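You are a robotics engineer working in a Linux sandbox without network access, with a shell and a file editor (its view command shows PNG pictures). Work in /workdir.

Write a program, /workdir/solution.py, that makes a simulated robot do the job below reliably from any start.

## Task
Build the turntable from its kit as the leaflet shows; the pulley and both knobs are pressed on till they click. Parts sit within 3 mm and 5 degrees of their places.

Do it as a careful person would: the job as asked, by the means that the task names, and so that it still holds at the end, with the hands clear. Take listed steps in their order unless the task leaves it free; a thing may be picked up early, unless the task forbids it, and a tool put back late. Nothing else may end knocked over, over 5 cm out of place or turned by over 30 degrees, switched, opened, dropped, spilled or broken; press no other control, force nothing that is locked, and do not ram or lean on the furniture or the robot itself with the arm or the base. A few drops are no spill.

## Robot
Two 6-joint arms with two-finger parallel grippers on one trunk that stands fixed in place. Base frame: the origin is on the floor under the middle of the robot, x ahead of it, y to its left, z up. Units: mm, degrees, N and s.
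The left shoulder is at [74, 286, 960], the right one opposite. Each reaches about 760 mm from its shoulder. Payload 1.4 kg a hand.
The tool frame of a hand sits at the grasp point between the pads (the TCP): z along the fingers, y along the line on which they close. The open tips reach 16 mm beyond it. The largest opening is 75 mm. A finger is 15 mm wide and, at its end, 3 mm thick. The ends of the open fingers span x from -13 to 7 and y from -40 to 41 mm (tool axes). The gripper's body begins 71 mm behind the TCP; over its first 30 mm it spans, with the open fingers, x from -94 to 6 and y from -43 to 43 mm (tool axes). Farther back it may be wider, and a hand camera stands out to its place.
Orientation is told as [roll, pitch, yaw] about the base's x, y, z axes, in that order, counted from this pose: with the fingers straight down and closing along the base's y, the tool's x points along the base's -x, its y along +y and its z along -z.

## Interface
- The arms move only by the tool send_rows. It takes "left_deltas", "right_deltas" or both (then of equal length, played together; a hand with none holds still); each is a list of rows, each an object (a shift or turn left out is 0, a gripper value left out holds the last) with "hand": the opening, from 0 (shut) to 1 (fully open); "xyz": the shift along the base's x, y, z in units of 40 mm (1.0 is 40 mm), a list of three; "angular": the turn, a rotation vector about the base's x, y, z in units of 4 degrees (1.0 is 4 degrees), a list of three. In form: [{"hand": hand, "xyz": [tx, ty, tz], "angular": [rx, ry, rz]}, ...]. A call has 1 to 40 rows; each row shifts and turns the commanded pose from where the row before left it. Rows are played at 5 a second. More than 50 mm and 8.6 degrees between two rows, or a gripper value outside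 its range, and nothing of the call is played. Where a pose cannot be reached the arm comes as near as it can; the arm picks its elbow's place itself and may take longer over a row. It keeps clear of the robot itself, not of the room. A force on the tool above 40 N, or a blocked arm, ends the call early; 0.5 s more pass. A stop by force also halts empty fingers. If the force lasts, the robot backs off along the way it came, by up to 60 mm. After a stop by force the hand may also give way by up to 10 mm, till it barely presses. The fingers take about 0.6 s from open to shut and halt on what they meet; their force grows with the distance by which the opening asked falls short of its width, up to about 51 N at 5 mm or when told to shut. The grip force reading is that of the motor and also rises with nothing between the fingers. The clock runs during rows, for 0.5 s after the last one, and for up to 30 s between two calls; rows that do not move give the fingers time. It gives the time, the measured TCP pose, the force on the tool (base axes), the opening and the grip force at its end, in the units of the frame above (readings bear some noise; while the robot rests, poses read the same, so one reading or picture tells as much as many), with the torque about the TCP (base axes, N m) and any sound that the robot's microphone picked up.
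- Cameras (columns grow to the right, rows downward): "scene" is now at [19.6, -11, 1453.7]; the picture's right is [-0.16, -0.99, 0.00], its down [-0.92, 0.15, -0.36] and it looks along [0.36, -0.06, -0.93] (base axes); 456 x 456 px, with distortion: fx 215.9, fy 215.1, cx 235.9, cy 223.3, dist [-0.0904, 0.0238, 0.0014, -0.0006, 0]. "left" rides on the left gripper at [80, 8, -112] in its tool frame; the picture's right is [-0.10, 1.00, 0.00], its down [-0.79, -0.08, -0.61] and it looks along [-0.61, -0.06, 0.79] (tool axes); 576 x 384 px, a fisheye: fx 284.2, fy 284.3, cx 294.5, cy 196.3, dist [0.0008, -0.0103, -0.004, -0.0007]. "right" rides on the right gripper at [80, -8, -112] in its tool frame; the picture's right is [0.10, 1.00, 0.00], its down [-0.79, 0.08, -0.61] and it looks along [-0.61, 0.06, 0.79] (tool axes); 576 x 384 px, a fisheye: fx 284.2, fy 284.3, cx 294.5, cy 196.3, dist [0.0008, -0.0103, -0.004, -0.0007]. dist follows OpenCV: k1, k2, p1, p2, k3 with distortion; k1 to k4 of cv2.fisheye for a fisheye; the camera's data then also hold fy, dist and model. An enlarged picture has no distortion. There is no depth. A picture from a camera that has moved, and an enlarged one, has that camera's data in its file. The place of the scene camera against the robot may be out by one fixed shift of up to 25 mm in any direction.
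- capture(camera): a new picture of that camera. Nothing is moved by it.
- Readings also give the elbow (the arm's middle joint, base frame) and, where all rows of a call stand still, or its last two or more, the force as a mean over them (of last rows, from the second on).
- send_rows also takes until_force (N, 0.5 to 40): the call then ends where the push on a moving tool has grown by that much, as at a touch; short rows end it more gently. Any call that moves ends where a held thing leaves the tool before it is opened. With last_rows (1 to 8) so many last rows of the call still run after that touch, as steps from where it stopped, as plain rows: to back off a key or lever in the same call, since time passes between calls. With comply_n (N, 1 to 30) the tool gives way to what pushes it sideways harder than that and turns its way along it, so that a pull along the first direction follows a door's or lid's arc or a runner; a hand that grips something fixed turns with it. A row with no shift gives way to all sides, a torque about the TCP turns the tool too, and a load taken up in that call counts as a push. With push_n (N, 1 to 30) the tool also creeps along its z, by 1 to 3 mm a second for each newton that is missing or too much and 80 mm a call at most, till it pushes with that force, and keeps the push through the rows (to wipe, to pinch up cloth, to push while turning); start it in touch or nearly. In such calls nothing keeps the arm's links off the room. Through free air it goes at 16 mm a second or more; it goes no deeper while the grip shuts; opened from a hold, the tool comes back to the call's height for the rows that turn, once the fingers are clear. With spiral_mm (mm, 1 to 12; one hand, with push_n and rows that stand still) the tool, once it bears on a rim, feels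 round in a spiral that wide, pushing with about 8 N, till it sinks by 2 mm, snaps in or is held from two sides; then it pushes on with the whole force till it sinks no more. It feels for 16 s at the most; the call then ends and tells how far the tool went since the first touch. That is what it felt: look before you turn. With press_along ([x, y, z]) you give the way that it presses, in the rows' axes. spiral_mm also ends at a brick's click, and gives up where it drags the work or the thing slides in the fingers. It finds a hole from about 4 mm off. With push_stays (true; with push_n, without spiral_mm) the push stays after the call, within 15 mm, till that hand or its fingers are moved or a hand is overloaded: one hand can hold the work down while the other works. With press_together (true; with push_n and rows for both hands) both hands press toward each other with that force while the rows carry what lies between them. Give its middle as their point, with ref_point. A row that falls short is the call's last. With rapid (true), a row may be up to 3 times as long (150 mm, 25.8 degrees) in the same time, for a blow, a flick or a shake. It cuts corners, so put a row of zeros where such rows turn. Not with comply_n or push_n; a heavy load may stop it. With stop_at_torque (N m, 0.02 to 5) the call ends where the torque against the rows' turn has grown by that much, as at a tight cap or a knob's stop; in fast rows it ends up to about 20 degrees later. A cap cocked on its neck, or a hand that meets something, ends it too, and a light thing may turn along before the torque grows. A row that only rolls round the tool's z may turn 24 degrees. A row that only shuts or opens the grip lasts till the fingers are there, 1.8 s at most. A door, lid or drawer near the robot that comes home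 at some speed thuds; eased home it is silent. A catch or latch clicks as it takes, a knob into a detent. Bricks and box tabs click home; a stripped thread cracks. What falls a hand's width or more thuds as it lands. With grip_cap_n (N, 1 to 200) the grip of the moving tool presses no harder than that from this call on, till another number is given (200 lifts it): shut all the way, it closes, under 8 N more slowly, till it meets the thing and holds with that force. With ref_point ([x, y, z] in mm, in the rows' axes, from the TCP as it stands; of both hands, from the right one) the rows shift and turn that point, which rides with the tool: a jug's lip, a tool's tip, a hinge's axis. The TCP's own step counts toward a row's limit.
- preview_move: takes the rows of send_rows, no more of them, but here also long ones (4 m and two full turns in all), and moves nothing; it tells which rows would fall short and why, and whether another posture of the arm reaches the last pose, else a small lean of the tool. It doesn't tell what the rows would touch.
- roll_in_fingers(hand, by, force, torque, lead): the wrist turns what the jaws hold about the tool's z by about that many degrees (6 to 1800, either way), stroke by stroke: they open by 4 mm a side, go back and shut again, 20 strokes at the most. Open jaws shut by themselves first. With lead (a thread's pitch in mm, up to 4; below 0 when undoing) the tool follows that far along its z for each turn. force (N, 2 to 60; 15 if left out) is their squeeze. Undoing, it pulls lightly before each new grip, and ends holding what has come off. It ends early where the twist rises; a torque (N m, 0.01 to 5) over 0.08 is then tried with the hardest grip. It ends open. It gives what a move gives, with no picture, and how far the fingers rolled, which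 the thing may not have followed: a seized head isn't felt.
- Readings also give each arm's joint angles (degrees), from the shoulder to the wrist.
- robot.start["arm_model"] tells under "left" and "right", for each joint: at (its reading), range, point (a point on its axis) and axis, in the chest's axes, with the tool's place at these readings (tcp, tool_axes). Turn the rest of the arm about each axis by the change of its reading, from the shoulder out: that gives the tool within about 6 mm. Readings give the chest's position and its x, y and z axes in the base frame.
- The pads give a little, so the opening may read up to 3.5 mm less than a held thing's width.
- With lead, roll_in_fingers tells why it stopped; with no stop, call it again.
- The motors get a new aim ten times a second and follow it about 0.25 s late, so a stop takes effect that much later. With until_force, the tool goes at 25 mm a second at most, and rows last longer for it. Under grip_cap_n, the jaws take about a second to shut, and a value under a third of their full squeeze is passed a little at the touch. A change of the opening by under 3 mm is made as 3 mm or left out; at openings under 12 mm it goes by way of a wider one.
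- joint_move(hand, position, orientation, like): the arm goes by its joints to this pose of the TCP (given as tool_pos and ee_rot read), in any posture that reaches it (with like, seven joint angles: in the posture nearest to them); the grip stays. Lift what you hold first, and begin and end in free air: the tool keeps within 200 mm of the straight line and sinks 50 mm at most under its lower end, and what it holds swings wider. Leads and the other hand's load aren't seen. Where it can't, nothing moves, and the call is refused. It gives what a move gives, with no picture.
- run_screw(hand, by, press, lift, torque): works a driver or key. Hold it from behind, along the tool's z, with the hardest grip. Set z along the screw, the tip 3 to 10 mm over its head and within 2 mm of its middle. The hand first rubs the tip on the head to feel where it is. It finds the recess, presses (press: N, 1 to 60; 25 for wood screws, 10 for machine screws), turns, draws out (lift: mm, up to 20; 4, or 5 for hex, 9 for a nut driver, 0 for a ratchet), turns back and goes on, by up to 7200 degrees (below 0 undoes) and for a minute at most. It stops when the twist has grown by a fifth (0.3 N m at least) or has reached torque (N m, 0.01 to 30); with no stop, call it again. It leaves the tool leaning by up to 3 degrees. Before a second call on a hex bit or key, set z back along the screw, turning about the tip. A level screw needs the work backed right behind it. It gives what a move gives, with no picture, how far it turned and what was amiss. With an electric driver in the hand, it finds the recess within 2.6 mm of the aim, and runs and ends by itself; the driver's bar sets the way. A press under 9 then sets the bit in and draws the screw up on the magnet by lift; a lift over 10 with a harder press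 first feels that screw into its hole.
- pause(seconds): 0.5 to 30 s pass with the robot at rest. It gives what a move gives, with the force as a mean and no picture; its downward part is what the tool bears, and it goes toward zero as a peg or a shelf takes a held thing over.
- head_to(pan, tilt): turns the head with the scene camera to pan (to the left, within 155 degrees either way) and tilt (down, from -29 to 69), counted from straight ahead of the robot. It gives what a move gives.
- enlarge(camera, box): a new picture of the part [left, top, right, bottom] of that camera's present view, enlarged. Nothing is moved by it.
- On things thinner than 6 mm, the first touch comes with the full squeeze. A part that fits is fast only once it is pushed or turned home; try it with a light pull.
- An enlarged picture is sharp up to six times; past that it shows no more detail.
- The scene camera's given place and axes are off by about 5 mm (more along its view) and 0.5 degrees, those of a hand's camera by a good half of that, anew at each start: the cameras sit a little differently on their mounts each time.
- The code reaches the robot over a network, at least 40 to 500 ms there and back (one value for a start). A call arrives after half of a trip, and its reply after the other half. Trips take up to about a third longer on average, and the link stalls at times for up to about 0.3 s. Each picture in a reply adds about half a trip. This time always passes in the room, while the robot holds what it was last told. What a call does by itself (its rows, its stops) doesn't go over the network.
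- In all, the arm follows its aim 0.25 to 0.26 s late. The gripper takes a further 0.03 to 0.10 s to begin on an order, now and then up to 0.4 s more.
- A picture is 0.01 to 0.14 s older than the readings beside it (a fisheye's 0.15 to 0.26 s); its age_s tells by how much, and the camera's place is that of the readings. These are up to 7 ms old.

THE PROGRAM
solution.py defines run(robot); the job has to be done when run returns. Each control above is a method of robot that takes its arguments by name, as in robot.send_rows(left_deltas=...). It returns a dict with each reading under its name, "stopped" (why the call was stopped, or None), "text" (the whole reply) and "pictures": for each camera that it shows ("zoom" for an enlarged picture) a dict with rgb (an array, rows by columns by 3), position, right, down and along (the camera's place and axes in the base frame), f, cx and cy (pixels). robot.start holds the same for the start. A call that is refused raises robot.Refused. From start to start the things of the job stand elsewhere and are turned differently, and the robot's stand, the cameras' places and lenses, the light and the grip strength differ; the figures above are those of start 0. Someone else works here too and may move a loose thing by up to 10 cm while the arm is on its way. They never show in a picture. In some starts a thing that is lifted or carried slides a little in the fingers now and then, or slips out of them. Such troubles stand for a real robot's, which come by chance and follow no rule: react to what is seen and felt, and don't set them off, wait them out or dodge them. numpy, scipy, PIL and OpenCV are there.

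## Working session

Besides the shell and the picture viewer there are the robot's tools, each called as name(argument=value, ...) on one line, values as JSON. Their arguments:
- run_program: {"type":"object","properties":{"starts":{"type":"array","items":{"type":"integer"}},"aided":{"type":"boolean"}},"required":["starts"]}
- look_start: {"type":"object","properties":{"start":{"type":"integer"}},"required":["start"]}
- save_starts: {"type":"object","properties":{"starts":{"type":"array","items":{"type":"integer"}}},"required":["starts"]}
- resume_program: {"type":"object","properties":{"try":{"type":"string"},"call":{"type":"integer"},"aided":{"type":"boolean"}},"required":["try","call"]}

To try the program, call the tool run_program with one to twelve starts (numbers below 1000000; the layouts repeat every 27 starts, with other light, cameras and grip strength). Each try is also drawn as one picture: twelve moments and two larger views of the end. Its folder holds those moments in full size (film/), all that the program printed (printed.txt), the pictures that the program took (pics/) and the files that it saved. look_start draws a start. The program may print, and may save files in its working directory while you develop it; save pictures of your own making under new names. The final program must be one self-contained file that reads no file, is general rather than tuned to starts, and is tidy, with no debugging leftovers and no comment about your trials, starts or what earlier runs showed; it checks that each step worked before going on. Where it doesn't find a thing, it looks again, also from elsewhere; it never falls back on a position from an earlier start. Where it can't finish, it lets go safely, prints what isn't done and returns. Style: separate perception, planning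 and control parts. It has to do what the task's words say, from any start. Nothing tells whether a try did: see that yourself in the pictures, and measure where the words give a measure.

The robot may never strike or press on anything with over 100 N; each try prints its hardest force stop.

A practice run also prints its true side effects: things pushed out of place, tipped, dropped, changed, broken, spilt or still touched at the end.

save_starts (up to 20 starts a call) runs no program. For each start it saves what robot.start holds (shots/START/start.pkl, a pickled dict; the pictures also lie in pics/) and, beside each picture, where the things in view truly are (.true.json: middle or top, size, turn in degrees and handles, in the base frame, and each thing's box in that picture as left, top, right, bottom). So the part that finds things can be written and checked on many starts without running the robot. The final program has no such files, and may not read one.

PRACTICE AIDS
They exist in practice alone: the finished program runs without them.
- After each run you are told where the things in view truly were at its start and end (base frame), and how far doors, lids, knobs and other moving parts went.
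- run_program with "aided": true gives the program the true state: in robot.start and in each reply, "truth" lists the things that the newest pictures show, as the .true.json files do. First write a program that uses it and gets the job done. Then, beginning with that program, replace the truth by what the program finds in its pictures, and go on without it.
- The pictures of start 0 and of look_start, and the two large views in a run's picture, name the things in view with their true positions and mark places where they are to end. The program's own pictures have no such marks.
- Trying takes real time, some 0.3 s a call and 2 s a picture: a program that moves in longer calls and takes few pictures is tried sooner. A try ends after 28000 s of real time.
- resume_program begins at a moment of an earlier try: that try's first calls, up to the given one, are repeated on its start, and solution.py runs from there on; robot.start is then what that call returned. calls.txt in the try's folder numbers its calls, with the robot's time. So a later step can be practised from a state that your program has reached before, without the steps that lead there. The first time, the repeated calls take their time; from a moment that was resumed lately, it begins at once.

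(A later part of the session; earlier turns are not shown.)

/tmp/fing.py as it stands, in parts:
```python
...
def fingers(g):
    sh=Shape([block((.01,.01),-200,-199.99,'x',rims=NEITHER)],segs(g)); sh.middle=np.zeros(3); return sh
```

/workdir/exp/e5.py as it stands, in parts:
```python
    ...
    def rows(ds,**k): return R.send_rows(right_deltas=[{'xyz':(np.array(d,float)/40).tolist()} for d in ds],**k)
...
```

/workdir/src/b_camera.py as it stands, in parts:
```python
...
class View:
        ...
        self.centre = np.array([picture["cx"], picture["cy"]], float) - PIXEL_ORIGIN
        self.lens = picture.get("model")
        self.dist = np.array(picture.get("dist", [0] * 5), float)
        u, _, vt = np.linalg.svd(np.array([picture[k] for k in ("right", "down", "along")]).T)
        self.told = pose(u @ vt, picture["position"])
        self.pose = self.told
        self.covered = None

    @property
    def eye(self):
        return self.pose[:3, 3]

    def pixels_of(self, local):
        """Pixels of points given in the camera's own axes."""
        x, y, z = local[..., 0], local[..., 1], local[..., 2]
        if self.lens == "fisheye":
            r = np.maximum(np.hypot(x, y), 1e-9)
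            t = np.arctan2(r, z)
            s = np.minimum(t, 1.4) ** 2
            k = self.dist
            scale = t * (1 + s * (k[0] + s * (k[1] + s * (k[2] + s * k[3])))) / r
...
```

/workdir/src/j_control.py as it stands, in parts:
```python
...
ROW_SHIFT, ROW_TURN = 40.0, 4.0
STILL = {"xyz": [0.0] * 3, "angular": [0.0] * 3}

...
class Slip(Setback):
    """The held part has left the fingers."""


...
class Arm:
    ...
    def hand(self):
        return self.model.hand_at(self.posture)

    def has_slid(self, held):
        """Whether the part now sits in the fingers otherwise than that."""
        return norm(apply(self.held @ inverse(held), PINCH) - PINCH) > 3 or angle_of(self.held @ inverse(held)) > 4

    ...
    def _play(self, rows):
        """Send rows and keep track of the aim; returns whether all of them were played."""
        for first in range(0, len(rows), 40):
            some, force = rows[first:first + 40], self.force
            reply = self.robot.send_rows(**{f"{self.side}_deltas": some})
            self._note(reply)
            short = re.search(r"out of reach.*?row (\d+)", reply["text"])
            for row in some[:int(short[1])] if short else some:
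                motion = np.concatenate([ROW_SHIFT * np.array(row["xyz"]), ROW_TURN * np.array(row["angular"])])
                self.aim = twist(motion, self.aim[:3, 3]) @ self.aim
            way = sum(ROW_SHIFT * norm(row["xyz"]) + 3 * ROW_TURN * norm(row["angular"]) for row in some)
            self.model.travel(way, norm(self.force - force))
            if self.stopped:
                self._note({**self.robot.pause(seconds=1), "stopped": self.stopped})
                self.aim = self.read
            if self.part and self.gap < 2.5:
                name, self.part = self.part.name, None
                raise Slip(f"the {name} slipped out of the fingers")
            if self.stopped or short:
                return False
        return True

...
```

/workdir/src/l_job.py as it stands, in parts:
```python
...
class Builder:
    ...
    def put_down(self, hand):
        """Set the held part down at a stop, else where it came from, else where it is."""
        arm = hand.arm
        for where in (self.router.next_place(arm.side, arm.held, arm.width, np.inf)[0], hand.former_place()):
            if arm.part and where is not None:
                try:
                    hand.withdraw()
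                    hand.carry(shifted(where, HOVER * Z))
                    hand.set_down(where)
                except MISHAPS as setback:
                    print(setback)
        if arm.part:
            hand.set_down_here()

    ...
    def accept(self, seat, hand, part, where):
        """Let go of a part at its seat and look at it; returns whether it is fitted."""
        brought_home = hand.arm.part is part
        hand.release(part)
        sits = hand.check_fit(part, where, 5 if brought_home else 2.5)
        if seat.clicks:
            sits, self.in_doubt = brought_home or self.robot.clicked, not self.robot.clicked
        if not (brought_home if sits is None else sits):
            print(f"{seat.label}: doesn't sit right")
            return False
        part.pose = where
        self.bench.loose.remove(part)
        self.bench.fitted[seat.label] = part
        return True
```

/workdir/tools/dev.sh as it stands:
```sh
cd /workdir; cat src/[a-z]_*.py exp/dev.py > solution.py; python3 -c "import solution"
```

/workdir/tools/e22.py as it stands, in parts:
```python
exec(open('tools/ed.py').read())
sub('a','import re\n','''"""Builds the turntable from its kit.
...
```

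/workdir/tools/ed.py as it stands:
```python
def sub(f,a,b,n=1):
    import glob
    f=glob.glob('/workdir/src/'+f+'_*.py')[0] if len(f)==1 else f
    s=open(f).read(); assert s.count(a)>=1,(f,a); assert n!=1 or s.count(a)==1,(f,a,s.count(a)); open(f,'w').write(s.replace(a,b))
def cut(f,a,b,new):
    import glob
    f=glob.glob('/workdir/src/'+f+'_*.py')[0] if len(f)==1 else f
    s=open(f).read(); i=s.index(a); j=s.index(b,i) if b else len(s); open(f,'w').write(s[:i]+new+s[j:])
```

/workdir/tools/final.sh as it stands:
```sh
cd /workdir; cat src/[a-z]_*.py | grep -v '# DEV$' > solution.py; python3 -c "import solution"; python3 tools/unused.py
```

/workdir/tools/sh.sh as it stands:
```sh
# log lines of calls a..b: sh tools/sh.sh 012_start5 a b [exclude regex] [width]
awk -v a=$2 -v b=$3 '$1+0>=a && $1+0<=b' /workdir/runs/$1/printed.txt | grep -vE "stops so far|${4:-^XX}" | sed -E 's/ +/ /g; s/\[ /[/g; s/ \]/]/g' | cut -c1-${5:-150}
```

View /workdir/runs/023_start76/film.png

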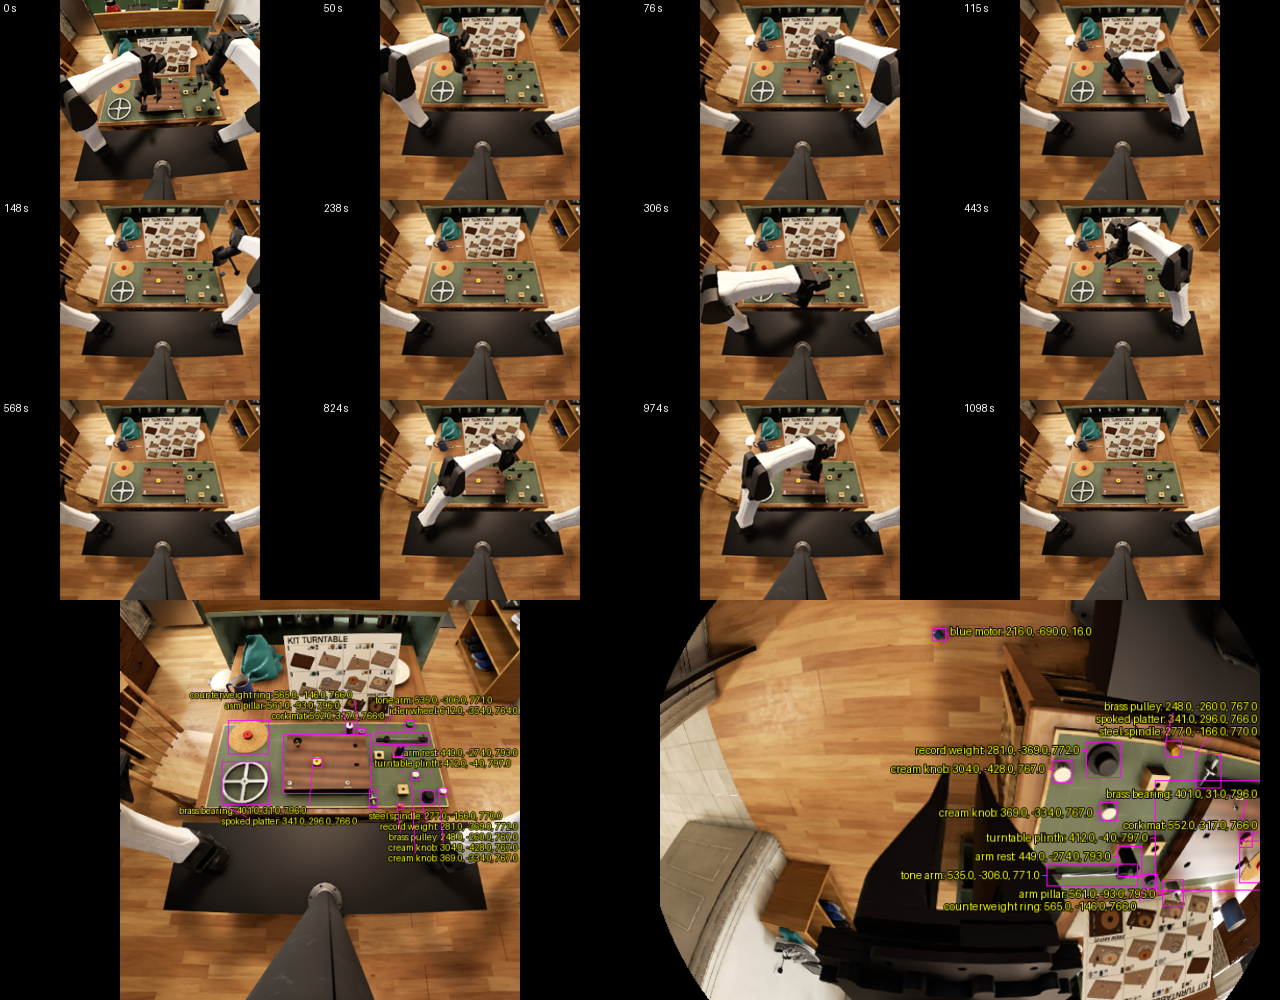

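```bash
cd /workdir && sh tools/sh.sh 023_start73 570 700 ' loc \|track\|kinds' 150 | head -60; echo; sh tools/sh.sh 023_start75 125 215 ' loc \|kinds' 150 | head -50
```

```text
 570 841 loc #842 0.58,0.58/767 [126.4 68. 46.8] d [-1. 1.4 -0.4] 0.2 F [0.6 0. -0.2] gap 56.0
 571 841 track True #844 0.79,0.75/315 [130.6 70.1 0.] t0.0 free [130.6 70. -0.3] t0.8
 573 843 loc #846 0.59,0.59/791 [127.2 67.4 48.] d [-0. 0.4 -0.] 0.1 F [0.9 0.7 0.1] gap 56.0
 574 843 track True #848 0.79,0.75/316 [130.4 70.3 0.] t0.0 free [130.5 70.5 -0.4] t0.8
 575 846 grip 26.9 55.7 [20.5 -0.1 43.6] ax[-30.1 0.1]
 576 848 !! stopped in row 7 (right hand): the held thing left the tool; the commanded 
 577 850 SETBACK the right hand ran into something
 577 850 next [-0.2 -373.8 0.] t0.0 lean 30 False 9.2s
 580 869 loc #850 0.69,0.69/573 [2.6 -374. 73.6] d [1.4 0.9 2.8] 0.6 F [-2.2 1.1 11.1] gap 6.4
 581 871 SETBACK the right hand didn't get where it was to go
 584 880 loc #852 0.60,0.60/1018 [125.5 65.8 68.9] d [-0.1 -1.4 0.9] 0.3 F [1.2 -0.1 6.1] gap 6.7
 586 882 loc #854 0.58,0.58/1013 [128.4 69.5 66.8] d [0.2 0.3 1.1] 0.1 F [-2. -2. 5.6] gap 6.7
 587 882 held #856 0.16,0.19,0.18,0.24,0.15,0.16,0.18,0.15/237 [20.5 -0.1 43.6] ax[-30.1 0.1] at [131.6 72.8 18.8] t0.5
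 589 885 loc #864 0.58,0.58/904 [136.4 79.7 58.4] d [-0.6 3. 0.3] 0.4 F [2.8 2.1 6.7] gap 6.7
 590 885 held #866 0.13,0.17,0.16,0.17,0.17,0.18,0.17,0.15,0.21/348 [20.5 -0.1 43.6] ax[-30.1 0.1] at [141.4 85.1 10.8] t3.7
 592 889 loc #875 0.57,0.57/851 [133.7 74. 48.7] d [0.4 1.6 1.3] 0.3 F [2.8 3. 6.6] gap 6.7
 593 889 held #877 0.11,0.15,0.16,0.13,0.14,0.16,0.16,0.15/234 [20.5 -0.1 43.6] ax[-30.1 0.1] at [137.8 78.6 0.9] t2.4
 593 889 lower to -1.5 at [7.9 7.8 0.9] [1.6 -1.8 0.6] F [2.8 3. 6.6] 
 595 892 loc #885 0.57,0.57/839 [134. 74.5 48.] d [0.2 0.2 0.4] 0.2 F [0.3 1.7 5.8] gap 6.7
 596 892 held #887 0.12,0.15,0.13,0.11,0.14,0.16/235 [20.5 -0.1 43.6] ax[-30.1 0.1] at [138.1 79. 0.2] t2.3
 596 892 lower to -3.5 at [8.2 8.3 0.2] [1.5 -1.7 0.7] F [0.3 1.7 5.8] 
 600 899 loc #893 0.62,0.61/949 [112.8 54.9 83.3] d [-3.2 -2.1 -1.9] 0.5 F [-0.8 -0.3 -0.4] gap 43.8
 601 899 inspect False #895 0.11,0.09,0.10,0.07,0.07,0.12,0.12/297 pillar [140.1 80.9 -0.6] t2.7
 616 914 survey True 7s [-20. 0. 0.] t0.0 -90.0 weight [-67 -359 13] t1 0.85; ring [-134 -379 7] t1 0.85; tone arm [101 -303 12] t1 0.71; pillar [125 
 616 914 leg pillar right [40.7 -0. -14.] ax[-120. 0.] lean 32 cost 22.6 b 2 22.2s
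 619 961 loc #902 0.62,0.62/911 [120. 62.7 63.6] d [-3.4 -3.8 -1.4] 0.8 F [-1.9 -0.2 0.1] gap 34.6
 621 963 loc #904 0.44,0.62/890 [122.8 65.1 57.9] d [-3.6 -3.8 -1.9] 0.7 F [-1.5 -0.5 -0.5] gap 34.6
 622 963 track True #914 0.72,0.67/160 [102.5 38.7 14.2] t90.2 free [103.3 39.9 12.9] t89.7
 622 963 inspect True #906 0.28,0.71,0.61,0.60,0.51,0.51,0.71,0.71,0.72,0.67/160 pillar [102.5 38.7 14.2] t90.2
 622 963 leg pillar left [46.9 -0. 5.] ax[-96. 0.2] lean 13 cost 19.0 b 2 1.2s
 627 987 loc #916 0.59,0.58/923 [125.2 80. 70.7] d [0.8 1.6 -1.7] 0.4 F [1.6 -0.7 0.1] gap 34.6
 629 990 loc #918 0.58,0.57/893 [130.3 77.1 60.4] d [-0.1 0.1 0.2] 0.1 F [-2.4 0.6 0.] gap 34.6
 630 990 track True #928 0.56,0.55/195 [102.3 38.3 14.1] t90.0 free [102.8 38.6 13.] t89.7
 630 990 inspect True #920 0.14,0.56,0.47,0.47,0.33,0.31,0.55,0.56,0.56,0.55/195 pillar [102.3 38.3 14.1] t90.0
 630 990 leg pillar left [47.2 0.1 5.2] ax[-95.7 0.2] lean 13 cost 17.4 b 2 1.2s
 632 994 loc #930 0.56,0.56/913 [130.3 76.7 43.4] d [0.4 0.6 -0.1] 0.1 F [0.8 -0.2 -0.4] gap 34.6
 634 996 loc #932 0.55,0.55/880 [127.9 77. 33.] d [-0.3 -0.3 -1.] 0.1 F [2.8 -0.8 -0.2] gap 34.6
 635 996 track True #934 0.58,0.56/235 [102.3 38.1 14.2] t90.2 free [103.1 38.5 13.] t89.8
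 637 999 loc #936 0.56,0.56/867 [129.4 76.2 25.8] d [0.3 0.2 0.5] 0.1 F [-0.3 0.1 0.6] gap 34.6
 638 999 track True #938 0.63,0.59/226 [102.3 38. 14.2] t90.2 free [103.1 38.4 13.1] t89.9
 640 1001 loc #940 0.55,0.55/822 [128.8 76.4 22.5] d [0. 0.3 -0.2] 0.0 F [0.6 -0.4 0.8] gap 34.6
 641 1001 track True #942 0.64,0.61/214 [102.3 38. 14.2] t90.3 free [103.2 38.4 13.] t89.9
 643 1004 loc #944 0.56,0.56/854 [130.3 75.8 24.4] d [0.2 0.1 0.2] 0.0 F [-3. 0.6 -0.4] gap 34.6
 644 1004 track True #946 0.63,0.60/224 [102.3 38. 14.2] t90.3 free [103. 38.3 13.3] t90.0
 645 1006 grip 26.6 55.8 [47.6 -0.3 5.5] ax[-95.9 0.4]
 647 1009 loc #948 0.55,0.55/841 [130.5 75.3 49.2] d [0.4 0.7 -0.2] 0.1 F [-1.3 1.9 0.2] gap 26.6
 648 1009 held #950 0.63,0.63/316 [47.9 1. 5.9] ax[-95.8 -1.3] at [102.5 37.5 38.5] t89.8
 648 1009 next [-105.3 276.2 14.] t90.0 lean 6 False 0.1s
 651 1021 loc #952 0.59,0.59/576 [-126.6 235.3 43.6] d [2.3 -1.3 0.7] 0.4 F [-0.2 -0.6 -0.2] gap 26.6
 653 1023 loc #954 0.59,0.59/515 [-129.3 235.4 37.6] d [0.3 -0.1 0.1] 0.1 F [-0.3 -0.4 1.6] gap 26.6
 654 1023 held #956 0.57,0.57/313 [48. 0.9 5.9] ax[-96. -1.] at [-105.9 276.3 26.9] t90.3
 656 1026 loc #958 0.58,0.58/437 [-128.5 234.9 27.5] d [-0.3 -0.5 0.1] 0.2 F [0.6 0.7 -1.] gap 26.6
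 657 1026 held #960 0.53,0.53/313 [48. 0.8 5.9] ax[-96. -0.9] at [-104.8 275.6 16.6] t89.9
 659 1029 loc #962 0.61,0.61/426 [-129. 235.7 25.1] d [0.1 -0. 0.5] 0.1 F [-0.2 -0.8 7.6] gap 26.6
 660 1029 held #964 0.53,0.53/313 [48. 0.8 5.8] ax[-96.1 -0.9] at [-105.2 276.4 14.3] t90.1
 660 1029 lower to -1.5 at [0.1 0.2 0.3] [0.1 -0. -0.2] F [-0.2 -0.8 7.6] 
 664 1035 loc #966 0.58,0.57/616 [-129.2 236. 51.7] d [0.3 -0.3 -0.4] 0.1 F [1.2 1.2 -1.2] gap 43.8
 665 1035 track False #976 0.30/149 [-122.1 239.8 -24.5] t3.1 free [-122. 239.8 -24.4] t3.2
 665 1035 inspect False #968 0.30,0.32,0.21,0.21,0.19,0.20,0.25,0.24,0.30/149 pillar [-122.1 239.8 -24.5] t3.1
 665 1035 SETBACK the pillar isn't where it was set down

 125 190 loc #122 0.49,0.49/760 [-5.6 144.3 95.7] d [0. -1. -0.3] 0.3 F [-0.2 -1.5 0.] gap 48.6
 126 190 check motor True #124 0.66/268 [-0.4 0.1 0.4] 1.2
 126 190 leg spindle right [35.8 0. -0.3] ax[-110. 0.] lean 29 cost 22.4 b 2 13.8s
 128 211 loc #125 0.59,0.59/514 [-150.7 -231.6 65.4] d [0.6 0.1 0.4] 0.4 F [-0.3 0. -0.2] gap 14.4
 130 213 loc #127 0.59,0.60/492 [-151.3 -232.6 59.1] d [0.3 -0.5 -0.] 0.1 F [-0.1 -0.2 0.6] gap 14.4
 131 213 track True #137 0.72,0.70/251 [-185.8 -244.9 19.4] t103.6 free [-185.3 -245. 18.5] t103.9
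 131 213 inspect True #129 0.07,0.73,0.61,0.61,0.19,0.19,0.72,0.72,0.72,0.70/251 spindle [-185.8 -244.9 19.4] t103.6
 131 213 leg spindle right [32.8 -0. 24.6] ax[-70. 0.] lean 35 cost 16.8 b 2 0.1s
 133 218 loc #139 0.76,0.76/604 [-144.4 -235.3 57.] d [0.1 0.8 -1.5] 0.7 F [-0.9 -0.8 0.] gap 14.4
 134 218 track True #149 0.52,0.52/282 [-185.9 -245. 21.4] t106.2 free [-185.9 -244.8 22.9] t106.3
 134 218 inspect True #141 0.06,0.52,0.40,0.41,0.29,0.29,0.52,0.52,0.52,0.52/282 spindle [-185.9 -245. 21.4] t106.2
 134 218 leg spindle right [36. -0. 12.5] ax[-90. 0.] lean 25 cost 24.2 b 2 0.1s
 136 222 loc #151 0.70,0.71/459 [-148.9 -235. 56.3] d [0.5 -0.3 -0.3] 0.3 F [1. -0.1 -0.5] gap 14.4
 138 224 loc #153 0.70,0.71/452 [-148.6 -234.9 45.4] d [0.2 -0.1 0.1] 0.1 F [-0.4 -0.7 0.7] gap 14.4
 140 226 loc #155 0.70,0.70/442 [-152.7 -234.2 41.2] d [-0.1 0.8 0.6] 0.3 F [1.3 1.7 6.8] gap 14.4
 141 226 track False #157 0.35,0.36/254 [-185.9 -245. 21.4] t106.2 free [-186.1 -244.4 21.] t105.9
 141 226 SETBACK the spindle is no longer where it was
 155 237 survey True 12s [-93. 38.1 0.] t0.0 -92.6 mat [165 302 8] t0 0.92; platter [-98 369 7] t0 0.90; weight [11 -355 13] t1 0.85; idler [-162 -445
 155 237 leg spindle right [32.8 -0. 24.6] ax[-70. 0.] lean 35 cost 14.5 b 1 4.5s
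 157 265 loc #159 0.74,0.74/635 [-145.5 -233.4 55.8] d [-0.2 1.2 -0.6] 0.6 F [-1.1 0.2 0.6] gap 14.4
 158 265 track True #169 0.57,0.54/280 [-185.7 -247.2 19.7] t104.5 free [-185.8 -247.4 17.3] t104.5
 158 265 inspect True #161 0.28,0.57,0.44,0.44,0.37,0.38,0.56,0.57,0.57,0.54/280 spindle [-185.7 -247.2 19.7] t104.5
 158 265 leg spindle right [32.8 -0. 24.6] ax[-70. 0.] lean 35 cost 12.1 b 1 0.1s
 160 268 loc #171 0.74,0.74/600 [-148.1 -236.2 42.2] d [-0.2 -0.4 -0.1] 0.2 F [-1.2 -0.5 0.7] gap 14.4
 162 270 loc #173 0.73,0.73/594 [-147.1 -235.8 37.4] d [0.2 -0.4 0.1] 0.2 F [-0.9 1.4 2.6] gap 14.4
 164 272 loc #175 0.72,0.73/586 [-147.8 -235.3 34.5] d [0. -0.4 -0.1] 0.1 F [-1. -0.7 0.1] gap 14.4
 165 272 track False #177 0.17,0.17/275 [-185.7 -247.2 19.7] t104.5 free [-185.9 -247.3 19.3] t104.3
 165 272 SETBACK the spindle is no longer where it was
 179 284 survey True 11s [-92.9 38.2 0.] t0.0 -92.6 mat [165 302 8] t0 0.92; platter [-98 369 7] t0 0.90; weight [11 -355 13] t1 0.85; idler [-162 -44
 179 284 leg spindle right [37.3 0. 53.9] ax[-40. 0.] lean 43 cost 11.2 b 1 4.3s
 182 315 loc #179 0.76,0.75/353 [161.5 -71.1 99.9] d [-0.6 0.7 -0.5] 0.2 F [-1.2 -0.5 0.4] gap 35.5
 183 315 inspect False #181 0.52,0.61,0.64,0.17,0.18,0.60,0.58/10 spindle [172.3 -69.7 0.1] t3.8
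 183 315 SETBACK the spindle isn't where it was seen
 198 330 survey True 9s [-93.1 38. 0.] t0.0 -92.6 mat [165 302 8] t0 0.93; platter [-98 369 7] t0 0.90; weight [11 -355 13] t0 0.85; idler [-162 -445 
 198 330 leg spindle right [32.8 0. 24.6] ax[-70. 0.] lean 35 cost 18.8 b 1 3.5s
 200 354 loc #188 0.68,0.68/462 [-151.4 -229.8 58.1] d [-0.2 0.5 0.] 0.5 F [-1.4 0.2 0.3] gap 23.4
 201 354 track True #198 0.60,0.59/289 [-182.3 -256.2 19.7] t104.3 free [-182.3 -256.1 19.6] t104.3
 201 354 inspect True #190 0.32,0.60,0.53,0.53,0.28,0.28,0.59,0.60,0.60,0.59/289 spindle [-182.3 -256.2 19.7] t104.3
 201 354 leg spindle right [32.8 -0. 24.6] ax[-70. 0.] lean 34 cost 18.8 b 1 0.1s
 203 358 loc #200 0.70,0.70/523 [-151.3 -230.4 47.9] d [-0.2 -0.7 -0.3] 0.3 F [0.4 -0.2 -1.1] gap 23.4
 205 360 loc #202 0.69,0.69/621 [-150.7 -229.5 36.7] d [0.1 -0.3 0.1] 0.1 F [-0.4 0. 1.2] gap 23.4
 207 361 loc #204 0.68,0.68/618 [-150.8 -229.5 34.4] d [0.2 -0.2 0.] 0.1 F [0.4 -0.3 0.5] gap 23.4
 208 361 track True #206 0.55,0.54/279 [-182.4 -256.2 19.5] t103.8 free [-182.5 -256.2 18.4] t103.9
 210 364 loc #208 0.67,0.67/594 [-152.3 -229.3 21.9] d [-0.1 -0.2 -0.1] 0.1 F [-0.5 -0.9 0.7] gap 23.4
 211 364 track True #210 0.58,0.56/287 [-182.2 -256.3 19.6] t104.2 free [-182.3 -256.3 18.5] t104.2
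 212 367 grip 6.1 54.1 [32. -0. 23.5] ax[-70.1 0.1]
 214 369 loc #212 0.69,0.69/654 [-151.5 -228.2 42.8] d [-0.2 0.2 -0.7] 0.2 F [0.5 -0.5 -0.7] gap 6.1
 215 369 held #214 0.62,0.65,0.64/322 [31.9 0.2 23.9] ax[-69.6 0.] at [-181.4 -254.5 40.5] t103.2
 215 369 next [-103.5 73.5 30.8] t0.0 lean 70 True 0.0s
```

```bash
cd /workdir && python - <<'E'
exec(open('tools/ed.py').read())
sub('j','''    """The held part has left the fingers."""''','''    """The held part has left the fingers, or hangs in them by a thinner end."""''')
sub('j','''    def has_slid(self, held):''','''    @property
    def holds_well(self):
        return self.part is not None and self.gap > max(self.width - 5.5, EMPTY_GAP)

    def has_slid(self, held):''')
sub('j','''STILL = {''','''EMPTY_GAP = 2.5
STILL = {''')
sub('j','''            some, force = rows[first:first + 40], self.force
''','''            some, force, held_well = rows[first:first + 40], self.force, self.holds_well
''')
sub('j','''            if self.part and self.gap < 2.5:
                name, self.part = self.part.name, None
                raise Slip(f"the {name} slipped out of the fingers")
''','''            if self.part and self.gap <= EMPTY_GAP:
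                name, self.part = self.part.name, None
                raise Slip(f"the {name} slipped out of the fingers")
            if held_well and not self.holds_well:
                raise Slip(f"the {self.part.name} slid down in the fingers")
''')
sub('l','''            if arm.part and where is not None:''','''            if arm.holds_well and where is not None:''')
sub('l','''        brought_home = hand.arm.part is part
''','''        brought_home = hand.arm.holds_well
''')
E
sh tools/final.sh; sh tools/sh.sh 023_start72 575 615 ' loc \|kinds' 170 | head -12;  sh tools/sh.sh 023_start78 330 360 ' loc ' 170 | head -8; sh tools/sh.sh 023_start81 284 345 ' loc \|track' 170 | head -12
```

```text
2580 lines
 575 826 lower to -4.5 at [-0.1 1.6 -0.7] [0.8 -0.1 0.2] F [-2.8 -4.4 5.8] 
 576 826 loc #683 0.52,0.52/881 [37.8 -115.6 66.3] d [-0. -0.1 0.9] 0.4 F [-2.8 -4.4 5.8] gap 26.7
 577 826 held #685 0.79,0.78/160 [36.6 0.3 27.3] ax[-66.4 -0.1] at [43.1 -106. 22.] t0.8
 581 833 loc #687 0.49,0.49/683 [37. -115.1 122.5] d [-0.7 0.4 0.6] 0.2 F [-0.1 0. -1.1] gap 43.7
 582 833 check pillar True #689 0.82/261 [0.5 0.1 0.4] 0.8
 582 833 leg tone arm right [5.3 -0. 20.8] ax[-25. 0.] lean 25 cost 3.1 b 0 0.0s
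 584 840 loc #690 0.61,0.61/789 [100. -245. 52.] d [5.8 -1.7 -5.] 0.6 F [-2.7 0.3 0.] gap 51.7
 585 840 inspect False #692 0.12/628 tone arm [94.7 -239.9 0.2] t0.5
 585 840 SETBACK the tone arm isn't where it was seen
 599 852 survey True 3s [-19.9 0.1 0.] t0.0 -89.9 weight [-177 -421 13] t0 0.87; ring [-14 -333 7] t1 0.79; tone arm [153 -219 13] t1 0.67 MISSING []
 599 852 leg tone arm right [9.6 -0. 17.5] ax[-50. 0.] lean 50 cost 7.8 b 0 0.0s
 601 869 loc #693 0.53,0.59/795 [143.7 -166. 52.8] d [5. -2.9 -4.7] 0.7 F [-1.5 0.8 0.1] gap 51.7
 334 463 check knob True #544 0.65/338 [-0.4 -0.4 0.9] 0.5
 334 463 leg knob right [-0. -0. 20.5] ax[0. 0.] lean 2 cost 1.4 b 0 0.2s
 337 470 inspect False #547 0.10,0.07,0.08,0.06,0.05,0.06,0.06,0.07,0.06,0.05,0.06,0.04,0.04,0.05,0.05,0.09,0.15,0.14,0.15,0.08,0.08,0.05,0.05,0.05,0.06,0.06,0.06,0.05,0.
 337 470 SETBACK the knob isn't where it was seen
 351 485 survey True 7s [-19.9 -0.1 0.] t0.0 -90.0 mat [165 332 8] t0 0.88; platter [-90 300 7] t0 0.84; idler [-155 -335 6] t2 0.84; tone arm [101 -303 12] t1 0.72; ring
 351 485 leg knob right [-0. -0. 20.5] ax[0. 0.] lean 2 cost 0.8 b 0 0.2s
 354 504 track True #633 0.81,0.76/240 [-120.8 -216.5 0.] t0.0 free [-121.3 -216.5 0.9] t0.3
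 354 504 kinds knob 0.69 pulley 0.24
 285 382 loc #268 0.63,0.63/812 [30.6 -291.2 104.1] d [0.6 0.5 -0.] 0.2 F [-1.3 0.7 0.2] gap 39.8
 287 385 loc #270 0.65,0.65/646 [53.2 -292.9 57.5] d [0.4 0.7 -0.3] 0.2 F [-1.2 -0.3 0.2] gap 51.5
 288 385 inspect False #272 0.09,0.04,0.04,0.03,0.03,0.03,0.04,0.05,0.05,0.03,0.04,0.03,0.03,0.03,0.03,0.11,0.14,0.14,0.14,0.03,0.11,0.02,0.03,0.02,0.02,0.04,0.04,0.04,0.
 288 385 SETBACK the knob isn't where it was seen
 302 398 survey True 10s [-20. 0.1 0.] t0.0 -90.0 mat [162 322 8] t0 0.87; platter [-90 300 7] t0 0.83; idler [35 -424 6] t0 0.86; tone arm [101 -303 12] t1 0.73; weight 
 302 398 leg knob right [1. 0. 20.5] ax[-5. 0.] lean 3 cost 0.7 b 0 0.1s
 304 417 loc #355 0.67,0.67/823 [53.6 -209.8 57.2] d [0.5 -0.7 -0.2] 0.3 F [-1.1 -0.3 -0.1] gap 45.6
 305 417 track True #358 0.80,0.77/241 [52.9 -206.7 0.] t0.0 free [52.6 -206.8 0.8] t0.2
 305 417 kinds knob 0.71 ring 0.21
 305 417 inspect True #357 0.80,0.80,0.77/241 knob [52.9 -206.7 0.] t0.0
 305 417 leg knob right [-0. -0. 20.5] ax[0. 0.] lean 0 cost 0.7 b 0 0.1s
 307 420 loc #360 0.65,0.65/722 [51.2 -206.9 32.3] d [-0.3 -0.5 -0.1] 0.1 F [-1. -0.6 0.1] gap 51.5
```

```bash
cd /workdir && sh tools/dev.sh; cp -r src bak/src_024
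```

```text
(no output)
```

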